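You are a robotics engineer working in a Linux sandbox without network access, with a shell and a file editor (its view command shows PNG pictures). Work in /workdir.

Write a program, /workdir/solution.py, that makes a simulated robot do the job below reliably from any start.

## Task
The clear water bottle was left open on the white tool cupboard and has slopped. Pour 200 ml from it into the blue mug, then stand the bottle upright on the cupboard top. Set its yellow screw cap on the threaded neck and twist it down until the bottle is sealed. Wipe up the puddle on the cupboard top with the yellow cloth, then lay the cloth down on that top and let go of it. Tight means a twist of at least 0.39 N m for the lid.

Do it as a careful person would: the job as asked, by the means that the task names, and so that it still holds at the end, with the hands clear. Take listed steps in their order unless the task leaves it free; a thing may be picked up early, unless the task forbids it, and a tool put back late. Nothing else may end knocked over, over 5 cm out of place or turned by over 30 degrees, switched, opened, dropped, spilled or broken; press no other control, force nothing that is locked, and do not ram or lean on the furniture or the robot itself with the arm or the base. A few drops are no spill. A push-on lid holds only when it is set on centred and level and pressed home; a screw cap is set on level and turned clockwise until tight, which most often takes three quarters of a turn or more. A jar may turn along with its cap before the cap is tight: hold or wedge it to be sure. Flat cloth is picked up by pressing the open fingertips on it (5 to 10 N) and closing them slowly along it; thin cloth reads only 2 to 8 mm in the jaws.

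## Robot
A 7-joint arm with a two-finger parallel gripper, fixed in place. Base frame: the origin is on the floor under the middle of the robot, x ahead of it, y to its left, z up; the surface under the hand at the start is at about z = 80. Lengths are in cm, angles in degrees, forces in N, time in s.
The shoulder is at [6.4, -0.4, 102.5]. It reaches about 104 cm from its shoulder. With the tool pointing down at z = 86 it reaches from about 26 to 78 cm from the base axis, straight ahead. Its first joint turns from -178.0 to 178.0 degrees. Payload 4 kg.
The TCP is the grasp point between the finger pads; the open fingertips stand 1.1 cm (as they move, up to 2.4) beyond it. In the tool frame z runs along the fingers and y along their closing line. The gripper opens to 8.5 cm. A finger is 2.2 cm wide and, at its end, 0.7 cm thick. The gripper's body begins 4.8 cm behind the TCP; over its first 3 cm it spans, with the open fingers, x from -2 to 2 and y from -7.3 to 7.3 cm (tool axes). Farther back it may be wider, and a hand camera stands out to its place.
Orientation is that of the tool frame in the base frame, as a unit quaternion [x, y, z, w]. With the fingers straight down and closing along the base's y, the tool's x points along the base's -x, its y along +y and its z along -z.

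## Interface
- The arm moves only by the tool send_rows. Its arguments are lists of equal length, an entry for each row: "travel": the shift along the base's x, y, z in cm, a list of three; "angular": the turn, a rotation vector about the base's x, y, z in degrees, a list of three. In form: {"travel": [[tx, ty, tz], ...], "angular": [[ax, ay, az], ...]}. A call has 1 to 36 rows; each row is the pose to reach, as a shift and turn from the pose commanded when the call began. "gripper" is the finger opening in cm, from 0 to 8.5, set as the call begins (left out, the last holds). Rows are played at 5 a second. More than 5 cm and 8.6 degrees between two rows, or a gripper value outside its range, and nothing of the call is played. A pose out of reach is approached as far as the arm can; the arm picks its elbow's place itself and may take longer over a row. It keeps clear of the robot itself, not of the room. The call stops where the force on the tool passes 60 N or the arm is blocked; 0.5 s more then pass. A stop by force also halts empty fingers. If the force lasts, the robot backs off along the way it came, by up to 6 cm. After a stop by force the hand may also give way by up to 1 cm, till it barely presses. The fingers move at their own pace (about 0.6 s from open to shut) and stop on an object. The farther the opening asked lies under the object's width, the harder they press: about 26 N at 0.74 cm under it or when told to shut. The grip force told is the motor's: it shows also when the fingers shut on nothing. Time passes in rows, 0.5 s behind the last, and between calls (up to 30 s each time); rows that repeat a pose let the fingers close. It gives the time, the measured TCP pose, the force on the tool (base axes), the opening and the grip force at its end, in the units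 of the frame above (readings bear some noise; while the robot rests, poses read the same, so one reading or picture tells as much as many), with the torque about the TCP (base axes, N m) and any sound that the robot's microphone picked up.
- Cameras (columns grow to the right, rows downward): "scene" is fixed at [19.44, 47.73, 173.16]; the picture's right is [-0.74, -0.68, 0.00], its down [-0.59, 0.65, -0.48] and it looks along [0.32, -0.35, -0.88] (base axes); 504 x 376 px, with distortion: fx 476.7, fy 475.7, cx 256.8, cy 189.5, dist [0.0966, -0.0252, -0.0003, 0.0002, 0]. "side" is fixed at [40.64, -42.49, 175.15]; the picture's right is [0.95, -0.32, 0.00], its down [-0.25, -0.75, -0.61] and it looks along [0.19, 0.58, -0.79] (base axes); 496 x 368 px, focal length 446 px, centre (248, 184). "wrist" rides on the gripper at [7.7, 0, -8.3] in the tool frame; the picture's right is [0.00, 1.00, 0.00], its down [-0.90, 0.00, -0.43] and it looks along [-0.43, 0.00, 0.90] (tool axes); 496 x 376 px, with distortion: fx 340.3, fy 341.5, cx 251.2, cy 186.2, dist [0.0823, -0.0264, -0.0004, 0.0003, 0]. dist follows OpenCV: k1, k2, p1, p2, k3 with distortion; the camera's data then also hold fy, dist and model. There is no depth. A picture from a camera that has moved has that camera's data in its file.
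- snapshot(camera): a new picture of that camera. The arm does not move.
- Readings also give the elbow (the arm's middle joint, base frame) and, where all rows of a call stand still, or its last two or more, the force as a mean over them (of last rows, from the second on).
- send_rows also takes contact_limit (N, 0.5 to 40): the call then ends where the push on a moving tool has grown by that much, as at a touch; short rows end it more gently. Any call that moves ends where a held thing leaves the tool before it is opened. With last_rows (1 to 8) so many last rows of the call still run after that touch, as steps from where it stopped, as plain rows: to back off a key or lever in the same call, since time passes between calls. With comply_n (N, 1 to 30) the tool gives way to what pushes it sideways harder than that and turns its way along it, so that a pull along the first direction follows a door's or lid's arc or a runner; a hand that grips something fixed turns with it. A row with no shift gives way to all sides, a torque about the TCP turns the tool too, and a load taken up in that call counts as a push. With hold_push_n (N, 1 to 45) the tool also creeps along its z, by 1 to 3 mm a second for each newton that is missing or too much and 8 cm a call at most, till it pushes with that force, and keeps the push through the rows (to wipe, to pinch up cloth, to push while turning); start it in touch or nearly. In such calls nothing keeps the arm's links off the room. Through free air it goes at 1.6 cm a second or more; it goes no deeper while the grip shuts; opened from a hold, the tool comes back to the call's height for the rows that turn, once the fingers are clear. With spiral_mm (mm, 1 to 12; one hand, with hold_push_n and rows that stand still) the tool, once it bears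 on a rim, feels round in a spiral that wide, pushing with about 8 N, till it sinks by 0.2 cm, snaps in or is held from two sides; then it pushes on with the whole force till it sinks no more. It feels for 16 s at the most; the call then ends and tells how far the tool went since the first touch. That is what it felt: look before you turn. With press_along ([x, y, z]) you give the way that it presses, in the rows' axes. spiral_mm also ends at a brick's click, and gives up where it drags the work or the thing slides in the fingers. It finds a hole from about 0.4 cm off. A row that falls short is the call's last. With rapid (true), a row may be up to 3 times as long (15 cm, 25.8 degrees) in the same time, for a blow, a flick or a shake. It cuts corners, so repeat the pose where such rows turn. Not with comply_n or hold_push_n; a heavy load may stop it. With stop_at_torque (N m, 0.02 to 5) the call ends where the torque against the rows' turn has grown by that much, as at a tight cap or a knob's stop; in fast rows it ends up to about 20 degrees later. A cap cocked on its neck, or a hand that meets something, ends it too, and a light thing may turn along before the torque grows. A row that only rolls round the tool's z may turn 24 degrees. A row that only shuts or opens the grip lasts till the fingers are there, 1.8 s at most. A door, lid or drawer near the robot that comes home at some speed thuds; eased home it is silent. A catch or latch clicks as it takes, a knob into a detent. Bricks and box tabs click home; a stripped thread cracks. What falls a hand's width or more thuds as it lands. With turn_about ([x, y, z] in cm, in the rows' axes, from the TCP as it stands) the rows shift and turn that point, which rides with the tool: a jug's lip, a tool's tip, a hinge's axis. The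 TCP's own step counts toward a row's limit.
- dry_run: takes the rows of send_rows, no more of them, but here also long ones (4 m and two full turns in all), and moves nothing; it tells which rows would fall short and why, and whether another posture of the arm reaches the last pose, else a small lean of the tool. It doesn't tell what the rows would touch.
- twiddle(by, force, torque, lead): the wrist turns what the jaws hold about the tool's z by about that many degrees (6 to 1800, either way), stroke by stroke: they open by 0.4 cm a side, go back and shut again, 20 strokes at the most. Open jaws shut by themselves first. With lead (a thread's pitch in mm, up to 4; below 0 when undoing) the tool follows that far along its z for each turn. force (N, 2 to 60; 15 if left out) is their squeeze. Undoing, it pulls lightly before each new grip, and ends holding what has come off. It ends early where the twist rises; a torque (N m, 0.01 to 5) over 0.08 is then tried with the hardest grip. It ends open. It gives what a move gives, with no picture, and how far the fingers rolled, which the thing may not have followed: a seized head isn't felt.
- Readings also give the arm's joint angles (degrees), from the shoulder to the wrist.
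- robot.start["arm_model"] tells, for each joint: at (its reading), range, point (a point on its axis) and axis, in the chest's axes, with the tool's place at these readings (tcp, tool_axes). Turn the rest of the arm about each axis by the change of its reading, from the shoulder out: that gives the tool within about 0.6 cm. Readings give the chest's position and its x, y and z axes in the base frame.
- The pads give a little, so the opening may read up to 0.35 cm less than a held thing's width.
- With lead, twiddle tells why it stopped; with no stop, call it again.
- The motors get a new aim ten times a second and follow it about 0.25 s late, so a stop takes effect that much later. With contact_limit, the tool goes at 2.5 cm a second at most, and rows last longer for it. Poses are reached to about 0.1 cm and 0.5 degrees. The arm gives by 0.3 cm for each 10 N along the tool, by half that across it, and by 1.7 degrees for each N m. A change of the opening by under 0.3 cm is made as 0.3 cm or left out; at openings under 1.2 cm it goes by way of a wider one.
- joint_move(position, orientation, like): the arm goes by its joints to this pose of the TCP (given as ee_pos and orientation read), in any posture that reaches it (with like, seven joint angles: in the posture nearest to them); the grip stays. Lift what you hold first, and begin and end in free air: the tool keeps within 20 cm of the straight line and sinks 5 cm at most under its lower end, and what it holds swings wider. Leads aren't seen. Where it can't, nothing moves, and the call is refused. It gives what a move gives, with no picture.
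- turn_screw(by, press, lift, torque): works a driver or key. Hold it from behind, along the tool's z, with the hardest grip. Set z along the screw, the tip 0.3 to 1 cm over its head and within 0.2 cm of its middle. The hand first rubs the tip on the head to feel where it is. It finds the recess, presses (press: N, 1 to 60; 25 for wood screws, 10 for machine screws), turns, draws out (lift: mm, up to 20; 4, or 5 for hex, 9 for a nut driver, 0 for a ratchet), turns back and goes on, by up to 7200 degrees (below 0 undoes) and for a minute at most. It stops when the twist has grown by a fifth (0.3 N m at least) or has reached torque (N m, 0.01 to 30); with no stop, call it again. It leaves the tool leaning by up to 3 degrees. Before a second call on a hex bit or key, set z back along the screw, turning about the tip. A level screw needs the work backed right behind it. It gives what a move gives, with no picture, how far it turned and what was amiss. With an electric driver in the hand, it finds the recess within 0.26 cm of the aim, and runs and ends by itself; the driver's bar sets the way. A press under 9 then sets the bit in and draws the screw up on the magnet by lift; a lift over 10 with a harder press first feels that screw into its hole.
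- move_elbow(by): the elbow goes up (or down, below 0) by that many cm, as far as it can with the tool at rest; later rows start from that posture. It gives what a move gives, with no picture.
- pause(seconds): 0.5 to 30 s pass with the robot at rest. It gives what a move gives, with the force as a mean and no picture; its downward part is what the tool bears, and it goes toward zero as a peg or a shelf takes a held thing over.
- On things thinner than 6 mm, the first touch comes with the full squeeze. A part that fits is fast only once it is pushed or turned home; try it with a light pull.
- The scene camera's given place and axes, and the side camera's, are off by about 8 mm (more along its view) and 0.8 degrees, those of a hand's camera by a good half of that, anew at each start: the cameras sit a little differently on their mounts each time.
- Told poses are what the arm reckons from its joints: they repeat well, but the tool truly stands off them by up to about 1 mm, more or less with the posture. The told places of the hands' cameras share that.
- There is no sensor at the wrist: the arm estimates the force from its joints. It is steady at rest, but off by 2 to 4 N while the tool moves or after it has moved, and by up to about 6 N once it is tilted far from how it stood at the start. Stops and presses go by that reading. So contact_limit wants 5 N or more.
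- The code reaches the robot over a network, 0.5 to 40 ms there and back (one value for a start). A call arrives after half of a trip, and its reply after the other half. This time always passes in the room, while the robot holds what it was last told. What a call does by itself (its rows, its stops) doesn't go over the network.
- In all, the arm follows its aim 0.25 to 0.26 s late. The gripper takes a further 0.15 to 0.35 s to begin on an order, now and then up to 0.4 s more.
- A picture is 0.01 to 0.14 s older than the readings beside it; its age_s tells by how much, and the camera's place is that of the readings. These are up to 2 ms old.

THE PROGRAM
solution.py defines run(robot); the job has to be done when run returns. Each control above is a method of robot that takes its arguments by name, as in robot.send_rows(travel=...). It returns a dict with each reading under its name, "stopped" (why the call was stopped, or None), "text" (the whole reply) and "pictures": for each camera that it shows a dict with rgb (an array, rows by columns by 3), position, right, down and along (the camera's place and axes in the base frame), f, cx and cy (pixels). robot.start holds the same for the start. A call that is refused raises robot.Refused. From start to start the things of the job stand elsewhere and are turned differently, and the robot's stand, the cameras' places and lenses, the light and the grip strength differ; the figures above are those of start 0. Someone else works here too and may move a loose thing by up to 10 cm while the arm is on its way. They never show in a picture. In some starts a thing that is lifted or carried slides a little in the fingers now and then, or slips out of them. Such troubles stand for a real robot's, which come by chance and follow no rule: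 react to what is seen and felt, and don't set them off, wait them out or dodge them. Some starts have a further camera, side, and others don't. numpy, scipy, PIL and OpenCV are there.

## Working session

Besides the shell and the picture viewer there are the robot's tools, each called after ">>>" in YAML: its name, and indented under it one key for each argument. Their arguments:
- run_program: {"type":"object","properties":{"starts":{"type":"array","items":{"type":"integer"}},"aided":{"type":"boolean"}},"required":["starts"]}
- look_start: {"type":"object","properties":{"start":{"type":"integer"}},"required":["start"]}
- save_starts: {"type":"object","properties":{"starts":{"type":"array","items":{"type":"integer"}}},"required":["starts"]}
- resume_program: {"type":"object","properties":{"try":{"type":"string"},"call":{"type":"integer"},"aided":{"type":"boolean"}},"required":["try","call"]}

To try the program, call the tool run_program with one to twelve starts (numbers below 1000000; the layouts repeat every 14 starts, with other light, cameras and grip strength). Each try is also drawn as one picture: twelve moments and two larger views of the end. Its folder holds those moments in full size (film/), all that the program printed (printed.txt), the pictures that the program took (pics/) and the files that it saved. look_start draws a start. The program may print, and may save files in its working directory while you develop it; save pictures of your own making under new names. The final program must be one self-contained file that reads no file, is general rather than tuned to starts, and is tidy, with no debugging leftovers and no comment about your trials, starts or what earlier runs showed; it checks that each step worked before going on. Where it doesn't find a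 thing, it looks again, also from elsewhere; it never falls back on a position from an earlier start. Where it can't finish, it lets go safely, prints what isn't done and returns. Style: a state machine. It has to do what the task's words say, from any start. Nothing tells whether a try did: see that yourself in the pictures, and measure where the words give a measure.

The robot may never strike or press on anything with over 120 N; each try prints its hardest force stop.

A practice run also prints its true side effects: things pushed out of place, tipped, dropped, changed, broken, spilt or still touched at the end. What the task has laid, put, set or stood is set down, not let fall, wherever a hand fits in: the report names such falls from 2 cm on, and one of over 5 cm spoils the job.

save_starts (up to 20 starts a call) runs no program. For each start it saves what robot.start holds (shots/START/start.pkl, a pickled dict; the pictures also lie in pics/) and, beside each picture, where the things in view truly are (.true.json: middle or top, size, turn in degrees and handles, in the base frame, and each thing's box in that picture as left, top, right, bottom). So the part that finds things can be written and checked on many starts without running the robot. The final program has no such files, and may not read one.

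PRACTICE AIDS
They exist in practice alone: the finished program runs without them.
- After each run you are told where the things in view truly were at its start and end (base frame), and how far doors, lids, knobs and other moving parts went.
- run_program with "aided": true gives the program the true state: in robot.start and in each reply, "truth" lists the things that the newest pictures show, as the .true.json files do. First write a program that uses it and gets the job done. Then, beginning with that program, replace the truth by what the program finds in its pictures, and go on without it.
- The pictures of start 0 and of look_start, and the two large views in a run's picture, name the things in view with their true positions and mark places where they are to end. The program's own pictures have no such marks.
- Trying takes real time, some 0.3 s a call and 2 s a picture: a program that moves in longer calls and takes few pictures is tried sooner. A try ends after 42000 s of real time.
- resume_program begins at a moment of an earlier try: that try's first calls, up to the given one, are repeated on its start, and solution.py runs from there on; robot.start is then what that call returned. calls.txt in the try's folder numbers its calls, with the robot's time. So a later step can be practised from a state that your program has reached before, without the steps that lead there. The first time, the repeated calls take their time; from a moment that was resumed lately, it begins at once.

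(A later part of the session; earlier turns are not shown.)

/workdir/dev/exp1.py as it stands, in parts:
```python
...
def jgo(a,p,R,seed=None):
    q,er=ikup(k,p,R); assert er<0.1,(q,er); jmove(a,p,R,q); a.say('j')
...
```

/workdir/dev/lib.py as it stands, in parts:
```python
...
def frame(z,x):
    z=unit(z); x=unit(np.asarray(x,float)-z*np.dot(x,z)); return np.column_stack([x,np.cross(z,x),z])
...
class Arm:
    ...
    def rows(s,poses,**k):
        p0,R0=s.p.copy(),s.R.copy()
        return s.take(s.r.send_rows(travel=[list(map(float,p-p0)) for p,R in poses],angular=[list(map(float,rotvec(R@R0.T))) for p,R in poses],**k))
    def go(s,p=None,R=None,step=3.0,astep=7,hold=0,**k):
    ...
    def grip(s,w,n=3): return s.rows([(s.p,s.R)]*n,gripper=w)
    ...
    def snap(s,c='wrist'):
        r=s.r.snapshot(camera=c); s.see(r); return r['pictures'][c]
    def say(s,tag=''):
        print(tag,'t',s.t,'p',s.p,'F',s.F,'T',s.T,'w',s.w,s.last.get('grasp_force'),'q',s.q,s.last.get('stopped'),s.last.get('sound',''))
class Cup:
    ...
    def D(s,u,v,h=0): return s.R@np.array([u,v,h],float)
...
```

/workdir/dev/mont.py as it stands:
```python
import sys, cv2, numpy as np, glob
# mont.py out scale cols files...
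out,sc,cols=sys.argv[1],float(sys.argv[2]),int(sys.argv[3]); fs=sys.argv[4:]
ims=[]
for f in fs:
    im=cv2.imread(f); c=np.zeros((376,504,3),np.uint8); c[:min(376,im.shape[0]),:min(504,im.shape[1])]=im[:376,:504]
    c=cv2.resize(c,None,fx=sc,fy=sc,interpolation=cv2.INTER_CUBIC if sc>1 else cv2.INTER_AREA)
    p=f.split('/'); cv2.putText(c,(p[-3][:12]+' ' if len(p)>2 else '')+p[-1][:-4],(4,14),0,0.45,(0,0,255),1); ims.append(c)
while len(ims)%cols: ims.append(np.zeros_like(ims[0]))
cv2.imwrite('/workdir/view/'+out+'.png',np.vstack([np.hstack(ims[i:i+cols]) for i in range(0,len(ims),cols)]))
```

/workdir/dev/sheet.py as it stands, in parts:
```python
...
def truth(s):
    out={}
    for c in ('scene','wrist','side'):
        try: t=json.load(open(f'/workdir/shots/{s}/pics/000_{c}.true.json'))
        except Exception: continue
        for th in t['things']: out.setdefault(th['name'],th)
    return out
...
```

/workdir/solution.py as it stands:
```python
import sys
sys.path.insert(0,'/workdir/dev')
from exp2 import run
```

```bash
cd /workdir/dev; cat > exp2.py <<'E'
from exp1 import *
L=np.array([58.7,10.6,80])
def down(yaw): # camera side of the tool points along yaw (deg from +v towards +u)
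    return frame(-Z,c.D(np.sin(np.radians(yaw)),np.cos(np.radians(yaw))))
def tr(a,*names):
    for nm in names:
        t=a.truth.get(nm); print('    ',nm,t and {k:t[k] for k in t if k not in('name','size')})
def run(robot):
    a=Arm(robot)
    R=down(-90)
    jgo(a,L+27*Z-6*c.v,R); a.snap()
    a.go(L+6*Z,gripper=5.0); a.snap(); a.go(L+2.6*Z,step=1); a.say('at'); a.snap()
    a.grip(2.6,4); a.say('grip'); a.snap()
    a.go(L+6*Z,step=1); a.go(L+26*Z-4*c.v-8*c.u); a.snap(); tr(a,'lid','water bottle')
    b=np.array([58.5,30.2,80])
    a.go(b+26*Z); a.snap(); a.go(b+24.3*Z,step=1); a.snap(); tr(a,'lid','water bottle'); a.say('over')
    a.go(b+22*Z,step=.15,contact_limit=6); a.say('touch'); a.snap(); tr(a,'lid','water bottle')
E
```

```text
(no output)
```

>>> resume_program:
  try: "007_start0"
  call: 25
  aided: true

```text
start 0: the program ran to its end; ended at 74 s after 17 calls; force stops 0; side effects: water bottle/cap is still touched; picture: runs/008_start0/film.png
truly, at the start (base frame, cm): water bottle middle [65.1, 31.9, 90.6], turned 70.0 degrees; mug middle [52.3, 46.0, 84.7], turned -53.0 degrees; tool cupboard top top [64.8, 11.0, 80.0], turned -45.0 degrees; microfibre cloth middle [42.5, 23.0, 80.3], its own corners [[58.9, 22.7, 80.5], [43.4, 38.9, 80.3], [27.0, 23.4, 80.4], [42.4, 7.2, 80.3]], 100% lying open
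truly, at the end (base frame, cm): water bottle middle [58.5, 30.2, 90.7], turned 69.0 degrees; mug middle [52.3, 46.0, 84.7], turned -53.0 degrees; tool cupboard top top [64.8, 11.0, 80.0], turned -45.0 degrees; microfibre cloth middle [42.5, 23.0, 80.3], its own corners [[58.9, 22.7, 80.5], [43.4, 38.9, 80.3], [27.0, 23.4, 80.4], [42.4, 7.2, 80.3]], 100% lying open; lid middle [58.5, 30.2, 101.3], turned 135.0 degrees; top left parts cabinet drawer middle [72.5, 18.2, 103.4], slid to 0.0 (shut 0.0, open 12.5); middle left parts cabinet drawer middle [72.5, 18.2, 93.7], slid to 0.0 (shut 0.0, open 12.5); bottom left parts cabinet drawer middle [72.5, 18.2, 84.0], slid to 0.0 (shut 0.0, open 12.5); top second parts cabinet drawer middle [79.4, 11.3, 103.4], slid to 0.0 (shut 0.0, open 12.5); middle second parts cabinet drawer middle [79.4, 11.3, 93.7], slid to 0.0 (shut 0.0, open 12.5); bottom second parts cabinet drawer middle [79.4, 11.3, 84.0], slid to 0.0 (shut 0.0, open 12.5); top third parts cabinet drawer middle [86.2, 4.4, 103.4], slid to 0.0 (shut 0.0, open 12.5); middle third parts cabinet drawer middle [86.2, 4.4, 93.7], slid to 0.0 (shut 0.0, open 12.5); angle bracket middle [86.3, 4.5, 93.9], turned -135.0 degrees; bottom third parts cabinet drawer middle [86.2, 4.4, 84.0], slid to 0.0 (shut 0.0, open 12.5)
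truly, parts that move: top left parts cabinet drawer slides from 0 (shut) to 125 (open) mm: 0 at the start, 0 to 0 on the way, 0 at the end; middle left parts cabinet drawer slides from 0 (shut) to 125 (open) mm: 0 at the start, 0 to 0 on the way, 0 at the end; top second parts cabinet drawer slides from 0 (shut) to 125 (open) mm: 0 at the start, 0 to 0 on the way, 0 at the end; bottom left parts cabinet drawer slides from 0 (shut) to 125 (open) mm: 0 at the start, 0 to 0 on the way, 0 at the end; middle second parts cabinet drawer slides from 0 (shut) to 125 (open) mm: 0 at the start, 0 to 0 on the way, 0 at the end; bottom second parts cabinet drawer slides from 0 (shut) to 125 (open) mm: 0 at the start, 0 to 0 on the way, 0 at the end; top third parts cabinet drawer slides from 0 (shut) to 125 (open) mm: 0 at the start, 0 to 0 on the way, 0 at the end; middle third parts cabinet drawer slides from 0 (shut) to 125 (open) mm: 0 at the start, 0 to 0 on the way, 0 at the end
j t 58.9 p [ 54.48   6.33 106.99] F [ 1.6 -1.1 -1.4] T [ 0.21  0.3  -0.1 ] w 8.52 0.0 q [  5.2  24.9  -3.5  70.1   1.5  85.1 126.2] None 
at t 62.4 p [58.67 10.58 82.68] F [-0.2  0.5  0.1] T [-0.03 -0.01 -0.02] w 5.04 0.0 q [ 10.   43.6  -2.1  84.4   1.8  52.1 122.4] None 
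grip t 64.2 p [58.7  10.58 82.67] F [-0.34  0.51  0.12] T [-0.05 -0.02 -0.01] w 3.12 17.5 q [ 10.   43.6  -2.1  84.4   1.8  52.  122.4] None 
     lid {'centre': [50.2, 13.5, 103.9], 'yaw': 135.0, 'tilt': 0, 'foot_top_z': [103.2, 104.5]}
     water bottle {'centre': [58.5, 30.2, 90.6], 'yaw': 69.0, 'tilt': 0, 'foot_top_z': [80.0, 101.3]}
     lid {'centre': [58.5, 30.2, 102.3], 'yaw': 135.0, 'tilt': 0, 'foot_top_z': [101.7, 103.0]}
     water bottle {'centre': [58.5, 30.2, 90.6], 'yaw': 69.0, 'tilt': 0, 'foot_top_z': [80.0, 101.3]}
over t 70.9 p [ 58.53  30.16 104.38] F [ 0.7  1.6 -1. ] T [-0.25  0.27  0.03] w 3.12 17.9 q [ 28.5  44.1  -3.5  41.2   2.5  94.7 104.2] None 
STOPPED stopped in row 11: the force on the tool changed by as much as was asked; the commanded pose now lies on the row's line, as far along as the tool got
touch t 73.7 p [ 58.52  30.14 103.36] F [0.5 1.2 0.5] T [-0.15  0.11  0.02] w 3.12 17.5 q [ 28.4  44.   -3.7  43.3   2.6  92.8 104.1] stopped in row 11: the force on the tool changed by as much as was asked; the commanded pose now lies on the row's line, as far along as the tool got 
     lid {'centre': [58.5, 30.2, 101.3], 'yaw': 135.0, 'tilt': 0, 'foot_top_z': [100.6, 102.0]}
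     water bottle {'centre': [58.5, 30.2, 90.7], 'yaw': 69.0, 'tilt': 0, 'foot_top_z': [80.0, 101.3]}
```

```bash
cd /workdir; d=$(ls -d runs/* | tail -1); tail -1 $d/calls.txt; python3 dev/mont.py a 1 3 $(ls $d/pics/*_wrist.png | tail -8)
```

```text
42 73.7 s snapshot
```

View /workdir/view/a.png

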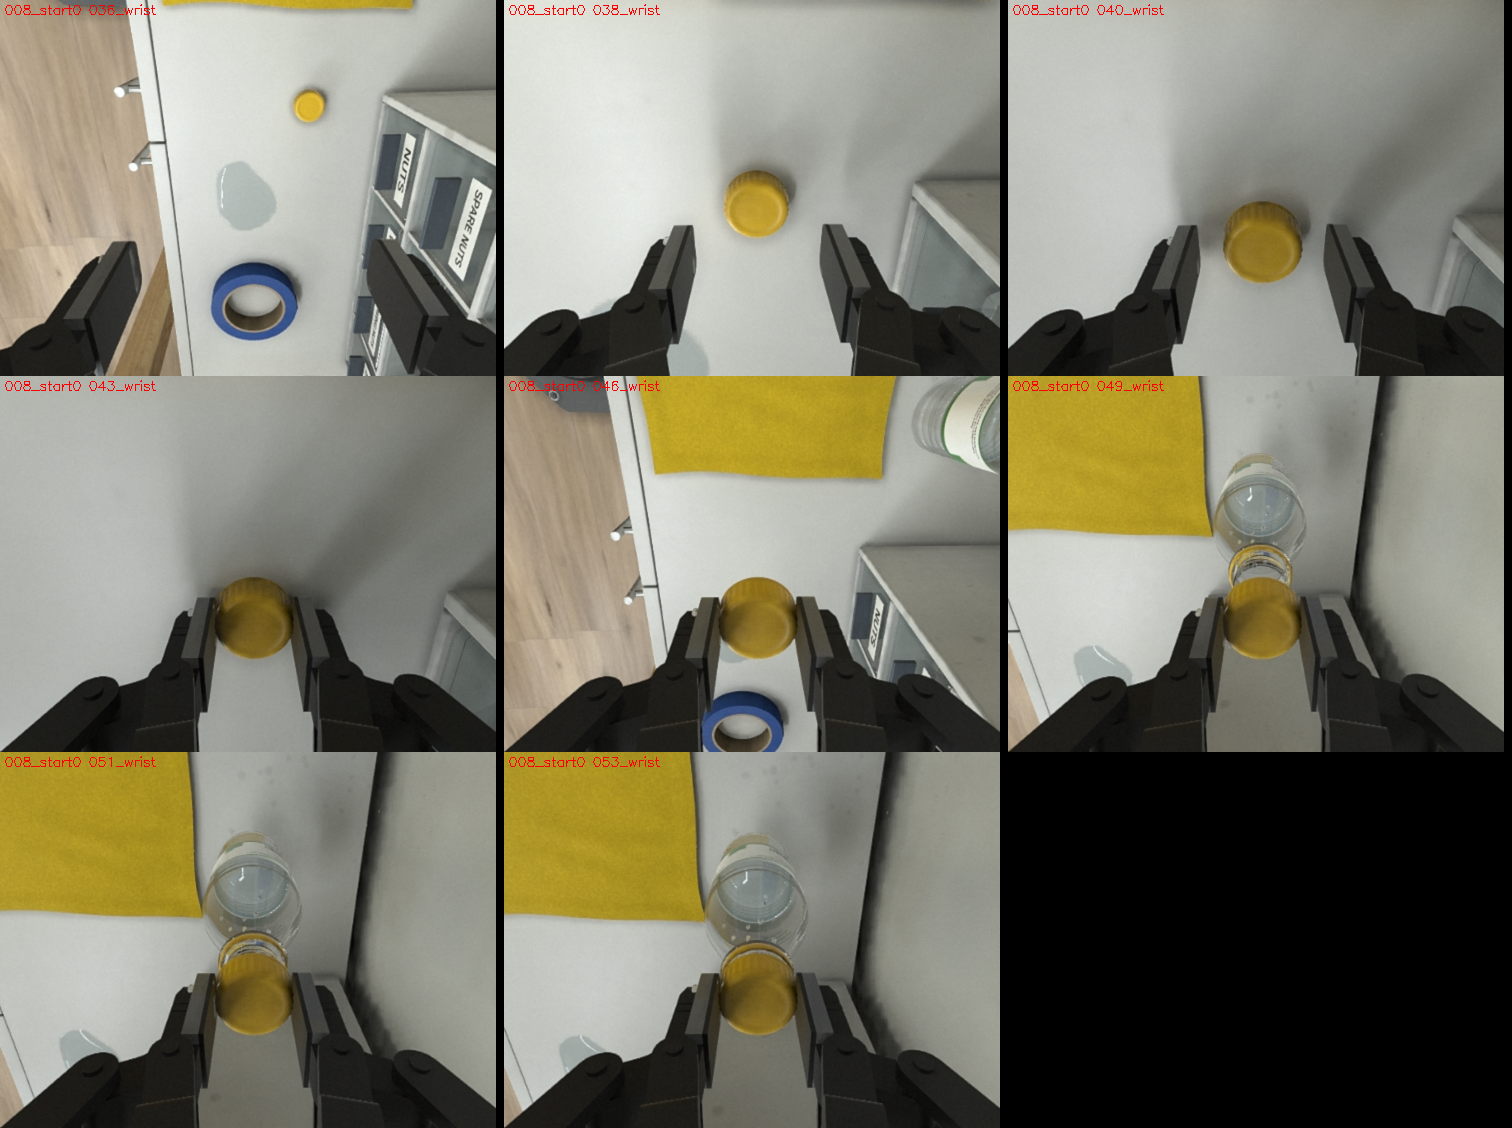

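```bash
cd /workdir/dev; cat > exp3.py <<'E'
from exp2 import *
def turn(a,deg,step=10,**k):
    n=int(np.ceil(abs(deg)/step)); return a.rows([(a.p,rot(-Z,deg*i/n)@a.R) for i in range(1,n+1)]+[(a.p,rot(-Z,deg)@a.R)]*2,**k)
def rep(a,tag):
    a.say(tag); a.snap(); t=a.truth; print('      lid',t['lid']['yaw'],t['lid']['foot_top_z'],t['lid']['centre'],'bottle',t['water bottle']['yaw'],t['water bottle']['centre'],t['water bottle']['tilt'])
def run(robot):
    a=Arm(robot)
    a.grip(0,4); rep(a,'shut')
    a.rows([(a.p,a.R)]*10,hold_push_n=10); rep(a,'push')
    turn(a,60,hold_push_n=10,stop_at_torque=0.6); rep(a,'turn')
    for i in range(5):
        z=a.p[2]
        a.grip(4.2,3); turn(a,-110,20); a.say('back'); a.grip(0,4)
        a.rows([(a.p,a.R)]*6,hold_push_n=15); a.say('push')
        turn(a,110,hold_push_n=15,stop_at_torque=0.6); rep(a,'turn')
        if a.last['stopped']: print(a.last['text']); break
E
sed -i 's/exp2/exp3/' ../solution.py
```

```text
(no output)
```

>>> resume_program:
  try: "008_start0"
  call: 42
  aided: true

```text
start 0: the program ran to its end; ended at 139 s after 36 calls; force stops 0; side effects: water bottle is still touched; picture: runs/009_start0/film.png
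truly, at the start (base frame, cm): water bottle middle [65.1, 31.9, 90.6], turned 70.0 degrees; mug middle [52.3, 46.0, 84.7], turned -53.0 degrees; tool cupboard top top [64.8, 11.0, 80.0], turned -45.0 degrees; microfibre cloth middle [42.5, 23.0, 80.3], its own corners [[58.9, 22.7, 80.5], [43.4, 38.9, 80.3], [27.0, 23.4, 80.4], [42.4, 7.2, 80.3]], 100% lying open
truly, at the end (base frame, cm): water bottle middle [58.7, 30.2, 90.7], turned 153.0 degrees; mug middle [52.3, 46.0, 84.7], turned -53.0 degrees; tool cupboard top top [64.8, 11.0, 80.0], turned -45.0 degrees; microfibre cloth middle [42.5, 23.0, 80.3], its own corners [[58.9, 22.7, 80.5], [43.4, 38.9, 80.3], [27.0, 23.4, 80.4], [42.4, 7.2, 80.3]], 100% lying open; lid middle [58.7, 30.2, 101.0], turned -27.0 degrees; middle left parts cabinet drawer middle [72.5, 18.2, 93.7], slid to 0.0 (shut 0.0, open 12.5); top left parts cabinet drawer middle [72.5, 18.2, 103.4], slid to 0.0 (shut 0.0, open 12.5); bottom left parts cabinet drawer middle [72.5, 18.2, 84.0], slid to 0.0 (shut 0.0, open 12.5); middle second parts cabinet drawer middle [79.4, 11.3, 93.7], slid to 0.0 (shut 0.0, open 12.5); top second parts cabinet drawer middle [79.4, 11.3, 103.4], slid to 0.0 (shut 0.0, open 12.5); bottom second parts cabinet drawer middle [79.4, 11.3, 84.0], slid to 0.0 (shut 0.0, open 12.5); middle third parts cabinet drawer middle [86.2, 4.4, 93.7], slid to 0.0 (shut 0.0, open 12.5); top third parts cabinet drawer middle [86.2, 4.4, 103.4], slid to 0.0 (shut 0.0, open 12.5); angle bracket middle [86.3, 4.5, 93.9], turned -135.0 degrees; bottom third parts cabinet drawer middle [86.2, 4.4, 84.0], slid to 0.0 (shut 0.0, open 12.5)
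truly, parts that move: top left parts cabinet drawer slides from 0 (shut) to 125 (open) mm: 0 at the start, 0 to 0 on the way, 0 at the end; middle left parts cabinet drawer slides from 0 (shut) to 125 (open) mm: 0 at the start, 0 to 0 on the way, 0 at the end; top second parts cabinet drawer slides from 0 (shut) to 125 (open) mm: 0 at the start, 0 to 0 on the way, 0 at the end; bottom left parts cabinet drawer slides from 0 (shut) to 125 (open) mm: 0 at the start, 0 to 0 on the way, 0 at the end; middle second parts cabinet drawer slides from 0 (shut) to 125 (open) mm: 0 at the start, 0 to 0 on the way, 0 at the end; bottom second parts cabinet drawer slides from 0 (shut) to 125 (open) mm: 0 at the start, 0 to 0 on the way, 0 at the end; top third parts cabinet drawer slides from 0 (shut) to 125 (open) mm: 0 at the start, 0 to 0 on the way, 0 at the end; middle third parts cabinet drawer slides from 0 (shut) to 125 (open) mm: 0 at the start, 0 to 0 on the way, 0 at the end
-0.02] w 4.25 0.1 q [ 14.1  50.7 -50.4  43.8  36.8  96.6 138.4] None 
push t 87.2 p [ 58.5   30.12 102.54] F [ 1.5   1.24 12.59] T [-0.43  0.18  0.03] w 3.12 25.2 q [ 13.9  50.5 -50.3  44.3  36.7  96.1 138.2] None 
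turn t 91.0 p [ 58.53  30.14 102.4 ] F [-0.06 -0.95 13.78] T [-0.24  0.28  0.08] w 3.12 25.6 q [ 19.9  46.  -28.2  45.2  20.   91.8  35.6] None 
      lid -35.0 [100.4, 101.8] [58.5, 30.2, 101.1] bottle 67.0 [58.5, 30.2, 90.6] 0
back t 95.7 p [ 58.54  30.13 101.27] F [ 0.16  0.32 -1.93] T [-0.07  0.04  0.02] w 4.25 0.1 q [ 14.   50.8 -48.9  45.7  35.9  94.7 138.3] None 
push t 99.2 p [ 58.46  30.12 101.34] F [-1.9  -0.72 12.53] T [-0.13  0.02  0.06] w 3.12 25.6 q [ 13.6  50.4 -49.   46.6  35.8  93.9 138.1] None 
turn t 103.0 p [ 58.58  30.16 101.24] F [ 0.28 -0.58 15.51] T [-0.2   0.23  0.1 ] w 3.12 25.9 q [ 20.   45.9 -26.5  47.2  18.8  89.6  36. ] None 
      lid -145.0 [100.4, 101.7] [58.6, 30.2, 101.0] bottle 35.0 [58.6, 30.2, 90.6] 0
back t 107.8 p [ 58.54  30.11 100.08] F [ 0.87 -0.14  0.28] T [0.08 0.14 0.  ] w 4.2 0.0 q [ 11.2  53.1 -57.3  48.3  42.5  94.2 134.6] None 
push t 111.3 p [ 58.51  30.18 100.1 ] F [-0.53 -1.78 13.12] T [-0.23  0.06  0.05] w 3.17 26.3 q [ 11.3  52.8 -57.   48.8  42.6  93.8 134.2] None 
turn t 115.1 p [ 58.56  30.24 100.08] F [-0.39  0.22 15.67] T [-0.11  0.44  0.24] w 3.17 26.3 q [ 17.1  47.3 -34.3  49.3  24.6  88.3  32.5] None 
      lid 107.0 [100.4, 101.7] [58.6, 30.2, 101.0] bottle -73.0 [58.6, 30.2, 90.7] 0
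back t 119.9 p [58.45 30.14 98.87] F [ 1.    0.64 -2.32] T [-0.16  0.2  -0.03] w 4.2 0.1 q [ 10.7  53.3 -56.7  50.4  42.   92.2 134. ] None 
push t 123.3 p [58.47 30.19 98.9 ] F [-0.26 -1.15 12.66] T [-0.2   0.45 -0.05] w 3.84 26.0 q [ 10.7  53.1 -56.5  50.8  42.1  91.7 133.8] None 
turn t 127.1 p [58.6  30.21 98.84] F [ 1.94  0.07 14.58] T [-0.07  0.5   0.11] w 3.84 25.8 q [ 17.1  47.3 -33.3  51.3  24.1  86.1  32.6] None 
      lid 0.0 [100.4, 101.7] [58.6, 30.1, 101.0] bottle -180.0 [58.6, 30.1, 90.7] 0
back t 132.2 p [58.54 30.15 97.93] F [0.16 0.84 4.23] T [-0.04  0.12 -0.06] w 4.44 8.1 q [  9.8  54.7 -59.7  51.7  45.   91.9 132.6] None 
push t 135.4 p [58.53 30.15 97.97] F [-0.24 -0.53 13.25] T [-0.2   0.21  0.05] w 4.39 26.5 q [  9.8  54.6 -59.6  51.7  45.   91.8 132.7] None 
turn t 139.2 p [58.65 30.22 97.91] F [ 0.55  0.21 13.57] T [0.2  0.12 0.01] w 4.15 24.0 q [ 15.7  48.1 -36.4  52.8  26.7  85.   31.2] None 
      lid -27.0 [100.4, 101.7] [58.7, 30.2, 101.0] bottle 153.0 [58.7, 30.2, 90.7] 0
```

```bash
cd /workdir; d=$(ls -d runs/* | tail -1); tail -1 $d/calls.txt; head -12 $d/printed.txt; python3 dev/mont.py a 1 3 $(ls $d/pics/*_wrist.png | tail -6)
```

```text
78 139.3 s snapshot
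shut t 73.9 p [ 58.52  30.13 103.32] F [ 1.79  3.03 -0.89] T [-0.39  0.33  0.04] w 3.12 25.8 q [ 28.3  43.9  -4.2  43.7   3.   92.4 104. ] None 
      lid 135.0 [100.6, 102.0] [58.5, 30.2, 101.3] bottle 69.0 [58.5, 30.2, 90.6] 0
push t 76.5 p [ 58.52  30.13 103.32] F [1.22 2.58 9.04] T [-0.51  0.53  0.03] w 3.12 25.1 q [ 28.2  43.7  -4.2  44.    3.   92.1 103.9] None 
      lid 135.0 [100.6, 102.0] [58.5, 30.2, 101.3] bottle 69.0 [58.5, 30.2, 90.6] 0
turn t 79.1 p [ 58.5   30.13 103.25] F [-1.37  0.15  9.04] T [-0.2   0.    0.06] w 3.12 25.6 q [32.1 43.5  6.6 44.3 -4.5 92.1 47.5] None 
      lid 75.0 [100.6, 101.9] [58.6, 30.2, 101.2] bottle 67.0 [58.6, 30.2, 90.6] 0
back t 83.7 p [ 58.51  30.14 102.54] F [ 0.76  1.65 -0.66] T [-0.31 -0.02 -0.02] w 4.25 0.1 q [ 14.1  50.7 -50.4  43.8  36.8  96.6 138.4] None 
push t 87.2 p [ 58.5   30.12 102.54] F [ 1.5   1.24 12.59] T [-0.43  0.18  0.03] w 3.12 25.2 q [ 13.9  50.5 -50.3  44.3  36.7  96.1 138.2] None 
turn t 91.0 p [ 58.53  30.14 102.4 ] F [-0.06 -0.95 13.78] T [-0.24  0.28  0.08] w 3.12 25.6 q [ 19.9  46.  -28.2  45.2  20.   91.8  35.6] None 
      lid -35.0 [100.4, 101.8] [58.5, 30.2, 101.1] bottle 67.0 [58.5, 30.2, 90.6] 0
back t 95.7 p [ 58.54  30.13 101.27] F [ 0.16  0.32 -1.93] T [-0.07  0.04  0.02] w 4.25 0.1 q [ 14.   50.8 -48.9  45.7  35.9  94.7 138.3] None 
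push t 99.2 p [ 58.46  30.12 101.34] F [-1.9  -0.72 12.53] T [-0.13  0.02  0.06] w 3.12 25.6 q [ 13.6  50.4 -49.   46.6  35.8  93.9 138.1] None 
```

```bash
cd /workdir/dev; cat > exp3.py <<'E'
from exp2 import *
def turn(a,deg,step=10,**k):
    n=int(np.ceil(abs(deg)/step)); return a.rows([(a.p,rot(-Z,deg*i/n)@a.R) for i in range(1,n+1)]+[(a.p,rot(-Z,deg)@a.R)]*2,**k)
def rep(a,tag):
    a.snap(); t=a.truth; l,b=t['lid'],t['water bottle']
    print(tag,'z',a.p[2],'F',a.F,'Tz',a.T[2],'w',a.w,'q7',a.q[6],'| lid',l['yaw'],l['foot_top_z'],'bottle',b['yaw'],b['centre'],b['tilt'],'rel',(b['yaw']-l['yaw']+66)%360,(a.last['stopped'] or '')[:60],a.last.get('sound',''))
def unload(a):
    for i in range(4):
        if a.F[2]<3: break
        a.rows([(a.p+Z*0.05*a.F[2],a.R)]*3); print('   unload',a.p[2],a.F[2])
def run(robot):
    a=Arm(robot)
    a.grip(0,4)
    a.rows([(a.p,a.R)]*6,hold_push_n=8)
    turn(a,60,hold_push_n=8); rep(a,'turn')
    for i in range(2):
        unload(a); z=a.p[2]
        a.grip(4.2,3); turn(a,-110,20); print('open at',a.p[2]); a.go(np.r_[a.p[:2],z]); a.grip(0,4)
        a.rows([(a.p,a.R)]*6,hold_push_n=8)
        if i==0: turn(a,110,hold_push_n=8); rep(a,'turn')
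    for f in (15,25,35,45):
        a.rows([(a.p,a.R)]*14,hold_push_n=f); rep(a,'push %d'%f)
        for j in range(3 if f<45 else 6):
            turn(a,25 if f==15 else 8,4,hold_push_n=f); rep(a,'   turn')
E
```

```text
(no output)
```

>>> resume_program:
  try: "008_start0"
  call: 42
  aided: true

```text
start 0: the program ran to its end; ended at 140 s after 57 calls; force stops 0; side effects: water bottle is still touched; picture: runs/010_start0/film.png
truly, at the start (base frame, cm): water bottle middle [65.1, 31.9, 90.6], turned 70.0 degrees; mug middle [52.3, 46.0, 84.7], turned -53.0 degrees; tool cupboard top top [64.8, 11.0, 80.0], turned -45.0 degrees; microfibre cloth middle [42.5, 23.0, 80.3], its own corners [[58.9, 22.7, 80.5], [43.4, 38.9, 80.3], [27.0, 23.4, 80.4], [42.4, 7.2, 80.3]], 100% lying open
truly, at the end (base frame, cm): water bottle middle [58.9, 30.5, 90.6], turned 3.0 degrees; mug middle [52.3, 46.0, 84.7], turned -53.0 degrees; tool cupboard top top [64.8, 11.0, 80.0], turned -45.0 degrees; microfibre cloth middle [42.5, 23.0, 80.3], its own corners [[58.9, 22.7, 80.5], [43.4, 38.9, 80.3], [27.0, 23.4, 80.4], [42.4, 7.2, 80.3]], 100% lying open; lid middle [58.9, 30.5, 101.0], turned 180.0 degrees; middle left parts cabinet drawer middle [72.5, 18.2, 93.7], slid to 0.0 (shut 0.0, open 12.5); top left parts cabinet drawer middle [72.5, 18.2, 103.4], slid to 0.0 (shut 0.0, open 12.5); bottom left parts cabinet drawer middle [72.5, 18.2, 84.0], slid to 0.0 (shut 0.0, open 12.5); middle second parts cabinet drawer middle [79.4, 11.3, 93.7], slid to 0.0 (shut 0.0, open 12.5); top second parts cabinet drawer middle [79.4, 11.3, 103.4], slid to 0.0 (shut 0.0, open 12.5); bottom second parts cabinet drawer middle [79.4, 11.3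, 84.0], slid to 0.0 (shut 0.0, open 12.5); middle third parts cabinet drawer middle [86.2, 4.4, 93.7], slid to 0.0 (shut 0.0, open 12.5); top third parts cabinet drawer middle [86.2, 4.4, 103.4], slid to 0.0 (shut 0.0, open 12.5); angle bracket middle [86.3, 4.5, 93.9], turned -135.0 degrees; bottom third parts cabinet drawer middle [86.2, 4.4, 84.0], slid to 0.0 (shut 0.0, open 12.5)
truly, parts that move: top left parts cabinet drawer slides from 0 (shut) to 125 (open) mm: 0 at the start, 0 to 0 on the way, 0 at the end; middle left parts cabinet drawer slides from 0 (shut) to 125 (open) mm: 0 at the start, 0 to 0 on the way, 0 at the end; bottom left parts cabinet drawer slides from 0 (shut) to 125 (open) mm: 0 at the start, 0 to 0 on the way, 0 at the end; top second parts cabinet drawer slides from 0 (shut) to 125 (open) mm: 0 at the start, 0 to 0 on the way, 0 at the end; middle second parts cabinet drawer slides from 0 (shut) to 125 (open) mm: 0 at the start, 0 to 0 on the way, 0 at the end; bottom second parts cabinet drawer slides from 0 (shut) to 125 (open) mm: 0 at the start, 0 to 0 on the way, 0 at the end; top third parts cabinet drawer slides from 0 (shut) to 125 (open) mm: 0 at the start, 0 to 0 on the way, 0 at the end; middle third parts cabinet drawer slides from 0 (shut) to 125 (open) mm: 0 at the start, 0 to 0 on the way, 0 at the end
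7 139.3 | lid -35.0 [100.5, 101.8] bottle 67.0 [58.6, 30.1, 90.6] 0 rel 168.0  
   turn z 103.07 F [-0.05 -0.2  14.3 ] Tz -0.02 w 3.17 q7 115.9 | lid -60.0 [100.4, 101.7] bottle 67.0 [58.6, 30.1, 90.6] 0 rel 193.0  
   turn z 103.04 F [ 0.01  2.06 14.87] Tz 0.02 w 3.17 q7 92.5 | lid -85.0 [100.4, 101.7] bottle 67.0 [58.6, 30.1, 90.7] 0 rel 218.0  
   turn z 103.01 F [-0.31  0.88 15.39] Tz -0.09 w 3.17 q7 69.3 | lid -110.0 [100.4, 101.7] bottle 67.0 [58.6, 30.1, 90.6] 0 rel 243.0  
push 25 z 103.0 F [-1.32 -0.19 24.19] Tz -0.1 w 3.17 q7 69.1 | lid -110.0 [100.4, 101.7] bottle 67.0 [58.6, 30.1, 90.6] 0 rel 243.0  
   turn z 102.99 F [-0.31 -0.68 24.44] Tz 0.07 w 3.17 q7 61.9 | lid -118.0 [100.4, 101.7] bottle 64.0 [58.6, 30.2, 90.6] 0 rel 248.0  
   turn z 102.99 F [ 1.14  0.71 24.96] Tz 0.1 w 3.17 q7 54.4 | lid -126.0 [100.4, 101.7] bottle 56.0 [58.6, 30.2, 90.6] 0 rel 248.0  
   turn z 102.98 F [ 0.86 -1.62 24.29] Tz 0.18 w 3.17 q7 46.8 | lid -134.0 [100.4, 101.7] bottle 48.0 [58.6, 30.2, 90.6] 0 rel 248.0  
push 35 z 102.96 F [-0.34 -2.62 33.86] Tz 0.08 w 3.17 q7 46.3 | lid -134.0 [100.4, 101.7] bottle 47.0 [58.6, 30.2, 90.6] 0 rel 247.0  
   turn z 102.9 F [-0.76 -0.11 35.7 ] Tz 0.23 w 3.17 q7 39.3 | lid -141.0 [100.4, 101.7] bottle 42.0 [58.6, 30.3, 90.6] 0 rel 249.0  
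   turn z 102.83 F [-0.83  0.38 34.25] Tz 0.25 w 3.17 q7 31.9 | lid -148.0 [100.4, 101.7] bottle 36.0 [58.7, 30.3, 90.6] 0 rel 250.0  
   turn z 102.78 F [ 0.39  1.66 34.62] Tz 0.28 w 3.17 q7 24.6 | lid -155.0 [100.4, 101.7] bottle 29.0 [58.7, 30.3, 90.6] 0 rel 250.0  
push 45 z 100.24 F [-0.43 -0.39 38.01] Tz 0.13 w 3.07 q7 23.9 | lid -155.0 [100.4, 101.7] bottle 29.0 [58.7, 30.3, 90.6] 0 rel 250.0  
   turn z 99.92 F [-3.52 -0.97 41.98] Tz 0.09 w 3.29 q7 16.2 | lid -157.0 [100.4, 101.7] bottle 27.0 [58.7, 30.4, 90.6] 0 rel 250.0  
   turn z 99.54 F [-1.72 -0.99 42.06] Tz 0.04 w 3.48 q7 8.7 | lid -157.0 [100.4, 101.7] bottle 27.0 [58.7, 30.4, 90.6] 0 rel 250.0  
   turn z 99.16 F [-0.12 -0.12 40.8 ] Tz 0.37 w 3.67 q7 1.9 | lid -159.0 [100.4, 101.7] bottle 25.0 [58.7, 30.4, 90.6] 0 rel 250.0  
   turn z 98.81 F [-1.52  0.48 42.82] Tz 0.36 w 3.89 q7 -5.2 | lid -166.0 [100.4, 101.7] bottle 18.0 [58.8, 30.5, 90.6] 0 rel 250.0  
   turn z 98.55 F [ 0.94  1.36 42.85] Tz 0.42 w 4.08 q7 -12.8 | lid -173.0 [100.4, 101.7] bottle 11.0 [58.8, 30.5, 90.6] 0 rel 250.0  
   turn z 98.21 F [ 0.89  1.24 42.37] Tz 0.33 w 4.27 q7 -20.2 | lid 180.0 [100.4, 101.7] bottle 3.0 [58.9, 30.5, 90.6] 0 rel 249.0
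```

```bash
cd /workdir; d=$(ls -d runs/* | tail -1); head -14 $d/printed.txt
```

```text
turn z 103.23 F [0.31 0.17 7.83] Tz 0.05 w 3.12 q7 47.6 | lid 75.0 [100.6, 101.9] bottle 68.0 [58.5, 30.2, 90.7] 0 rel 59.0  
   unload 103.24 2.77
open at 103.06
turn z 103.13 F [0.85 0.86 8.49] Tz 0.1 w 3.12 q7 37.2 | lid -35.0 [100.5, 101.8] bottle 67.0 [58.6, 30.1, 90.6] 0 rel 168.0  
   unload 103.13 3.55
   unload 103.13 2.69
open at 103.08
push 15 z 103.1 F [-0.12 -0.68 14.42] Tz -0.08 w 3.17 q7 139.3 | lid -35.0 [100.5, 101.8] bottle 67.0 [58.6, 30.1, 90.6] 0 rel 168.0  
   turn z 103.07 F [-0.05 -0.2  14.3 ] Tz -0.02 w 3.17 q7 115.9 | lid -60.0 [100.4, 101.7] bottle 67.0 [58.6, 30.1, 90.6] 0 rel 193.0  
   turn z 103.04 F [ 0.01  2.06 14.87] Tz 0.02 w 3.17 q7 92.5 | lid -85.0 [100.4, 101.7] bottle 67.0 [58.6, 30.1, 90.7] 0 rel 218.0  
   turn z 103.01 F [-0.31  0.88 15.39] Tz -0.09 w 3.17 q7 69.3 | lid -110.0 [100.4, 101.7] bottle 67.0 [58.6, 30.1, 90.6] 0 rel 243.0  
push 25 z 103.0 F [-1.32 -0.19 24.19] Tz -0.1 w 3.17 q7 69.1 | lid -110.0 [100.4, 101.7] bottle 67.0 [58.6, 30.1, 90.6] 0 rel 243.0  
   turn z 102.99 F [-0.31 -0.68 24.44] Tz 0.07 w 3.17 q7 61.9 | lid -118.0 [100.4, 101.7] bottle 64.0 [58.6, 30.2, 90.6] 0 rel 248.0  
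   turn z 102.99 F [ 1.14  0.71 24.96] Tz 0.1 w 3.17 q7 54.4 | lid -126.0 [100.4, 101.7] bottle 56.0 [58.6, 30.2, 90.6] 0 rel 248.0  
```

```bash
cd /workdir/dev; grep -n "" ../runs/010_start0/calls.txt | sed -n '43,72p' | cut -d: -f2 | tr '\n' ';'; cat > exp4.py <<'E'
from exp3 import *
def run(robot):
    a=Arm(robot); unload(a); unload(a)
    a.grip(4.2,3); a.go(np.r_[58.6,30.15,105.3],down(-130),astep=15); a.grip(1.4,4); rep(a,'over')
    a.go(a.p-2*Z,step=.15,contact_limit=6); rep(a,'touch')
    for f in (20,35,45):
        a.rows([(a.p,a.R)]*14,hold_push_n=f); rep(a,'push %d'%f)
        for j in range(4):
            turn(a,6,2); rep(a,'   turn')
    for i in range(3):
        a.rows([(a.p-Z*0.05*(55-a.F[2]),a.R)]*3); rep(a,'more')
    for j in range(4):
        turn(a,6,2); rep(a,'   turn')
E
sed -i 's/exp3/exp4/' ../solution.py
```

```text
43 74.0 s send_rows;44 75.7 s send_rows;45 78.2 s send_rows;46 78.2 s snapshot;47 79.4 s send_rows;48 80.9 s send_rows;49 83.6 s send_rows;50 84.3 s send_rows;51 86.0 s send_rows;52 87.8 s send_rows;53 91.6 s send_rows;54 91.6 s snapshot;55 92.8 s send_rows;56 93.9 s send_rows;57 95.4 s send_rows;58 98.2 s send_rows;59 99.0 s send_rows;60 100.7 s send_rows;61 102.4 s send_rows;62 105.8 s send_rows;63 105.8 s snapshot;64 108.2 s send_rows;65 108.2 s snapshot;66 110.5 s send_rows;67 110.6 s snapshot;68 112.9 s send_rows;69 113.0 s snapshot;70 116.3 s send_rows;71 116.3 s snapshot;72 117.7 s send_rows;
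```

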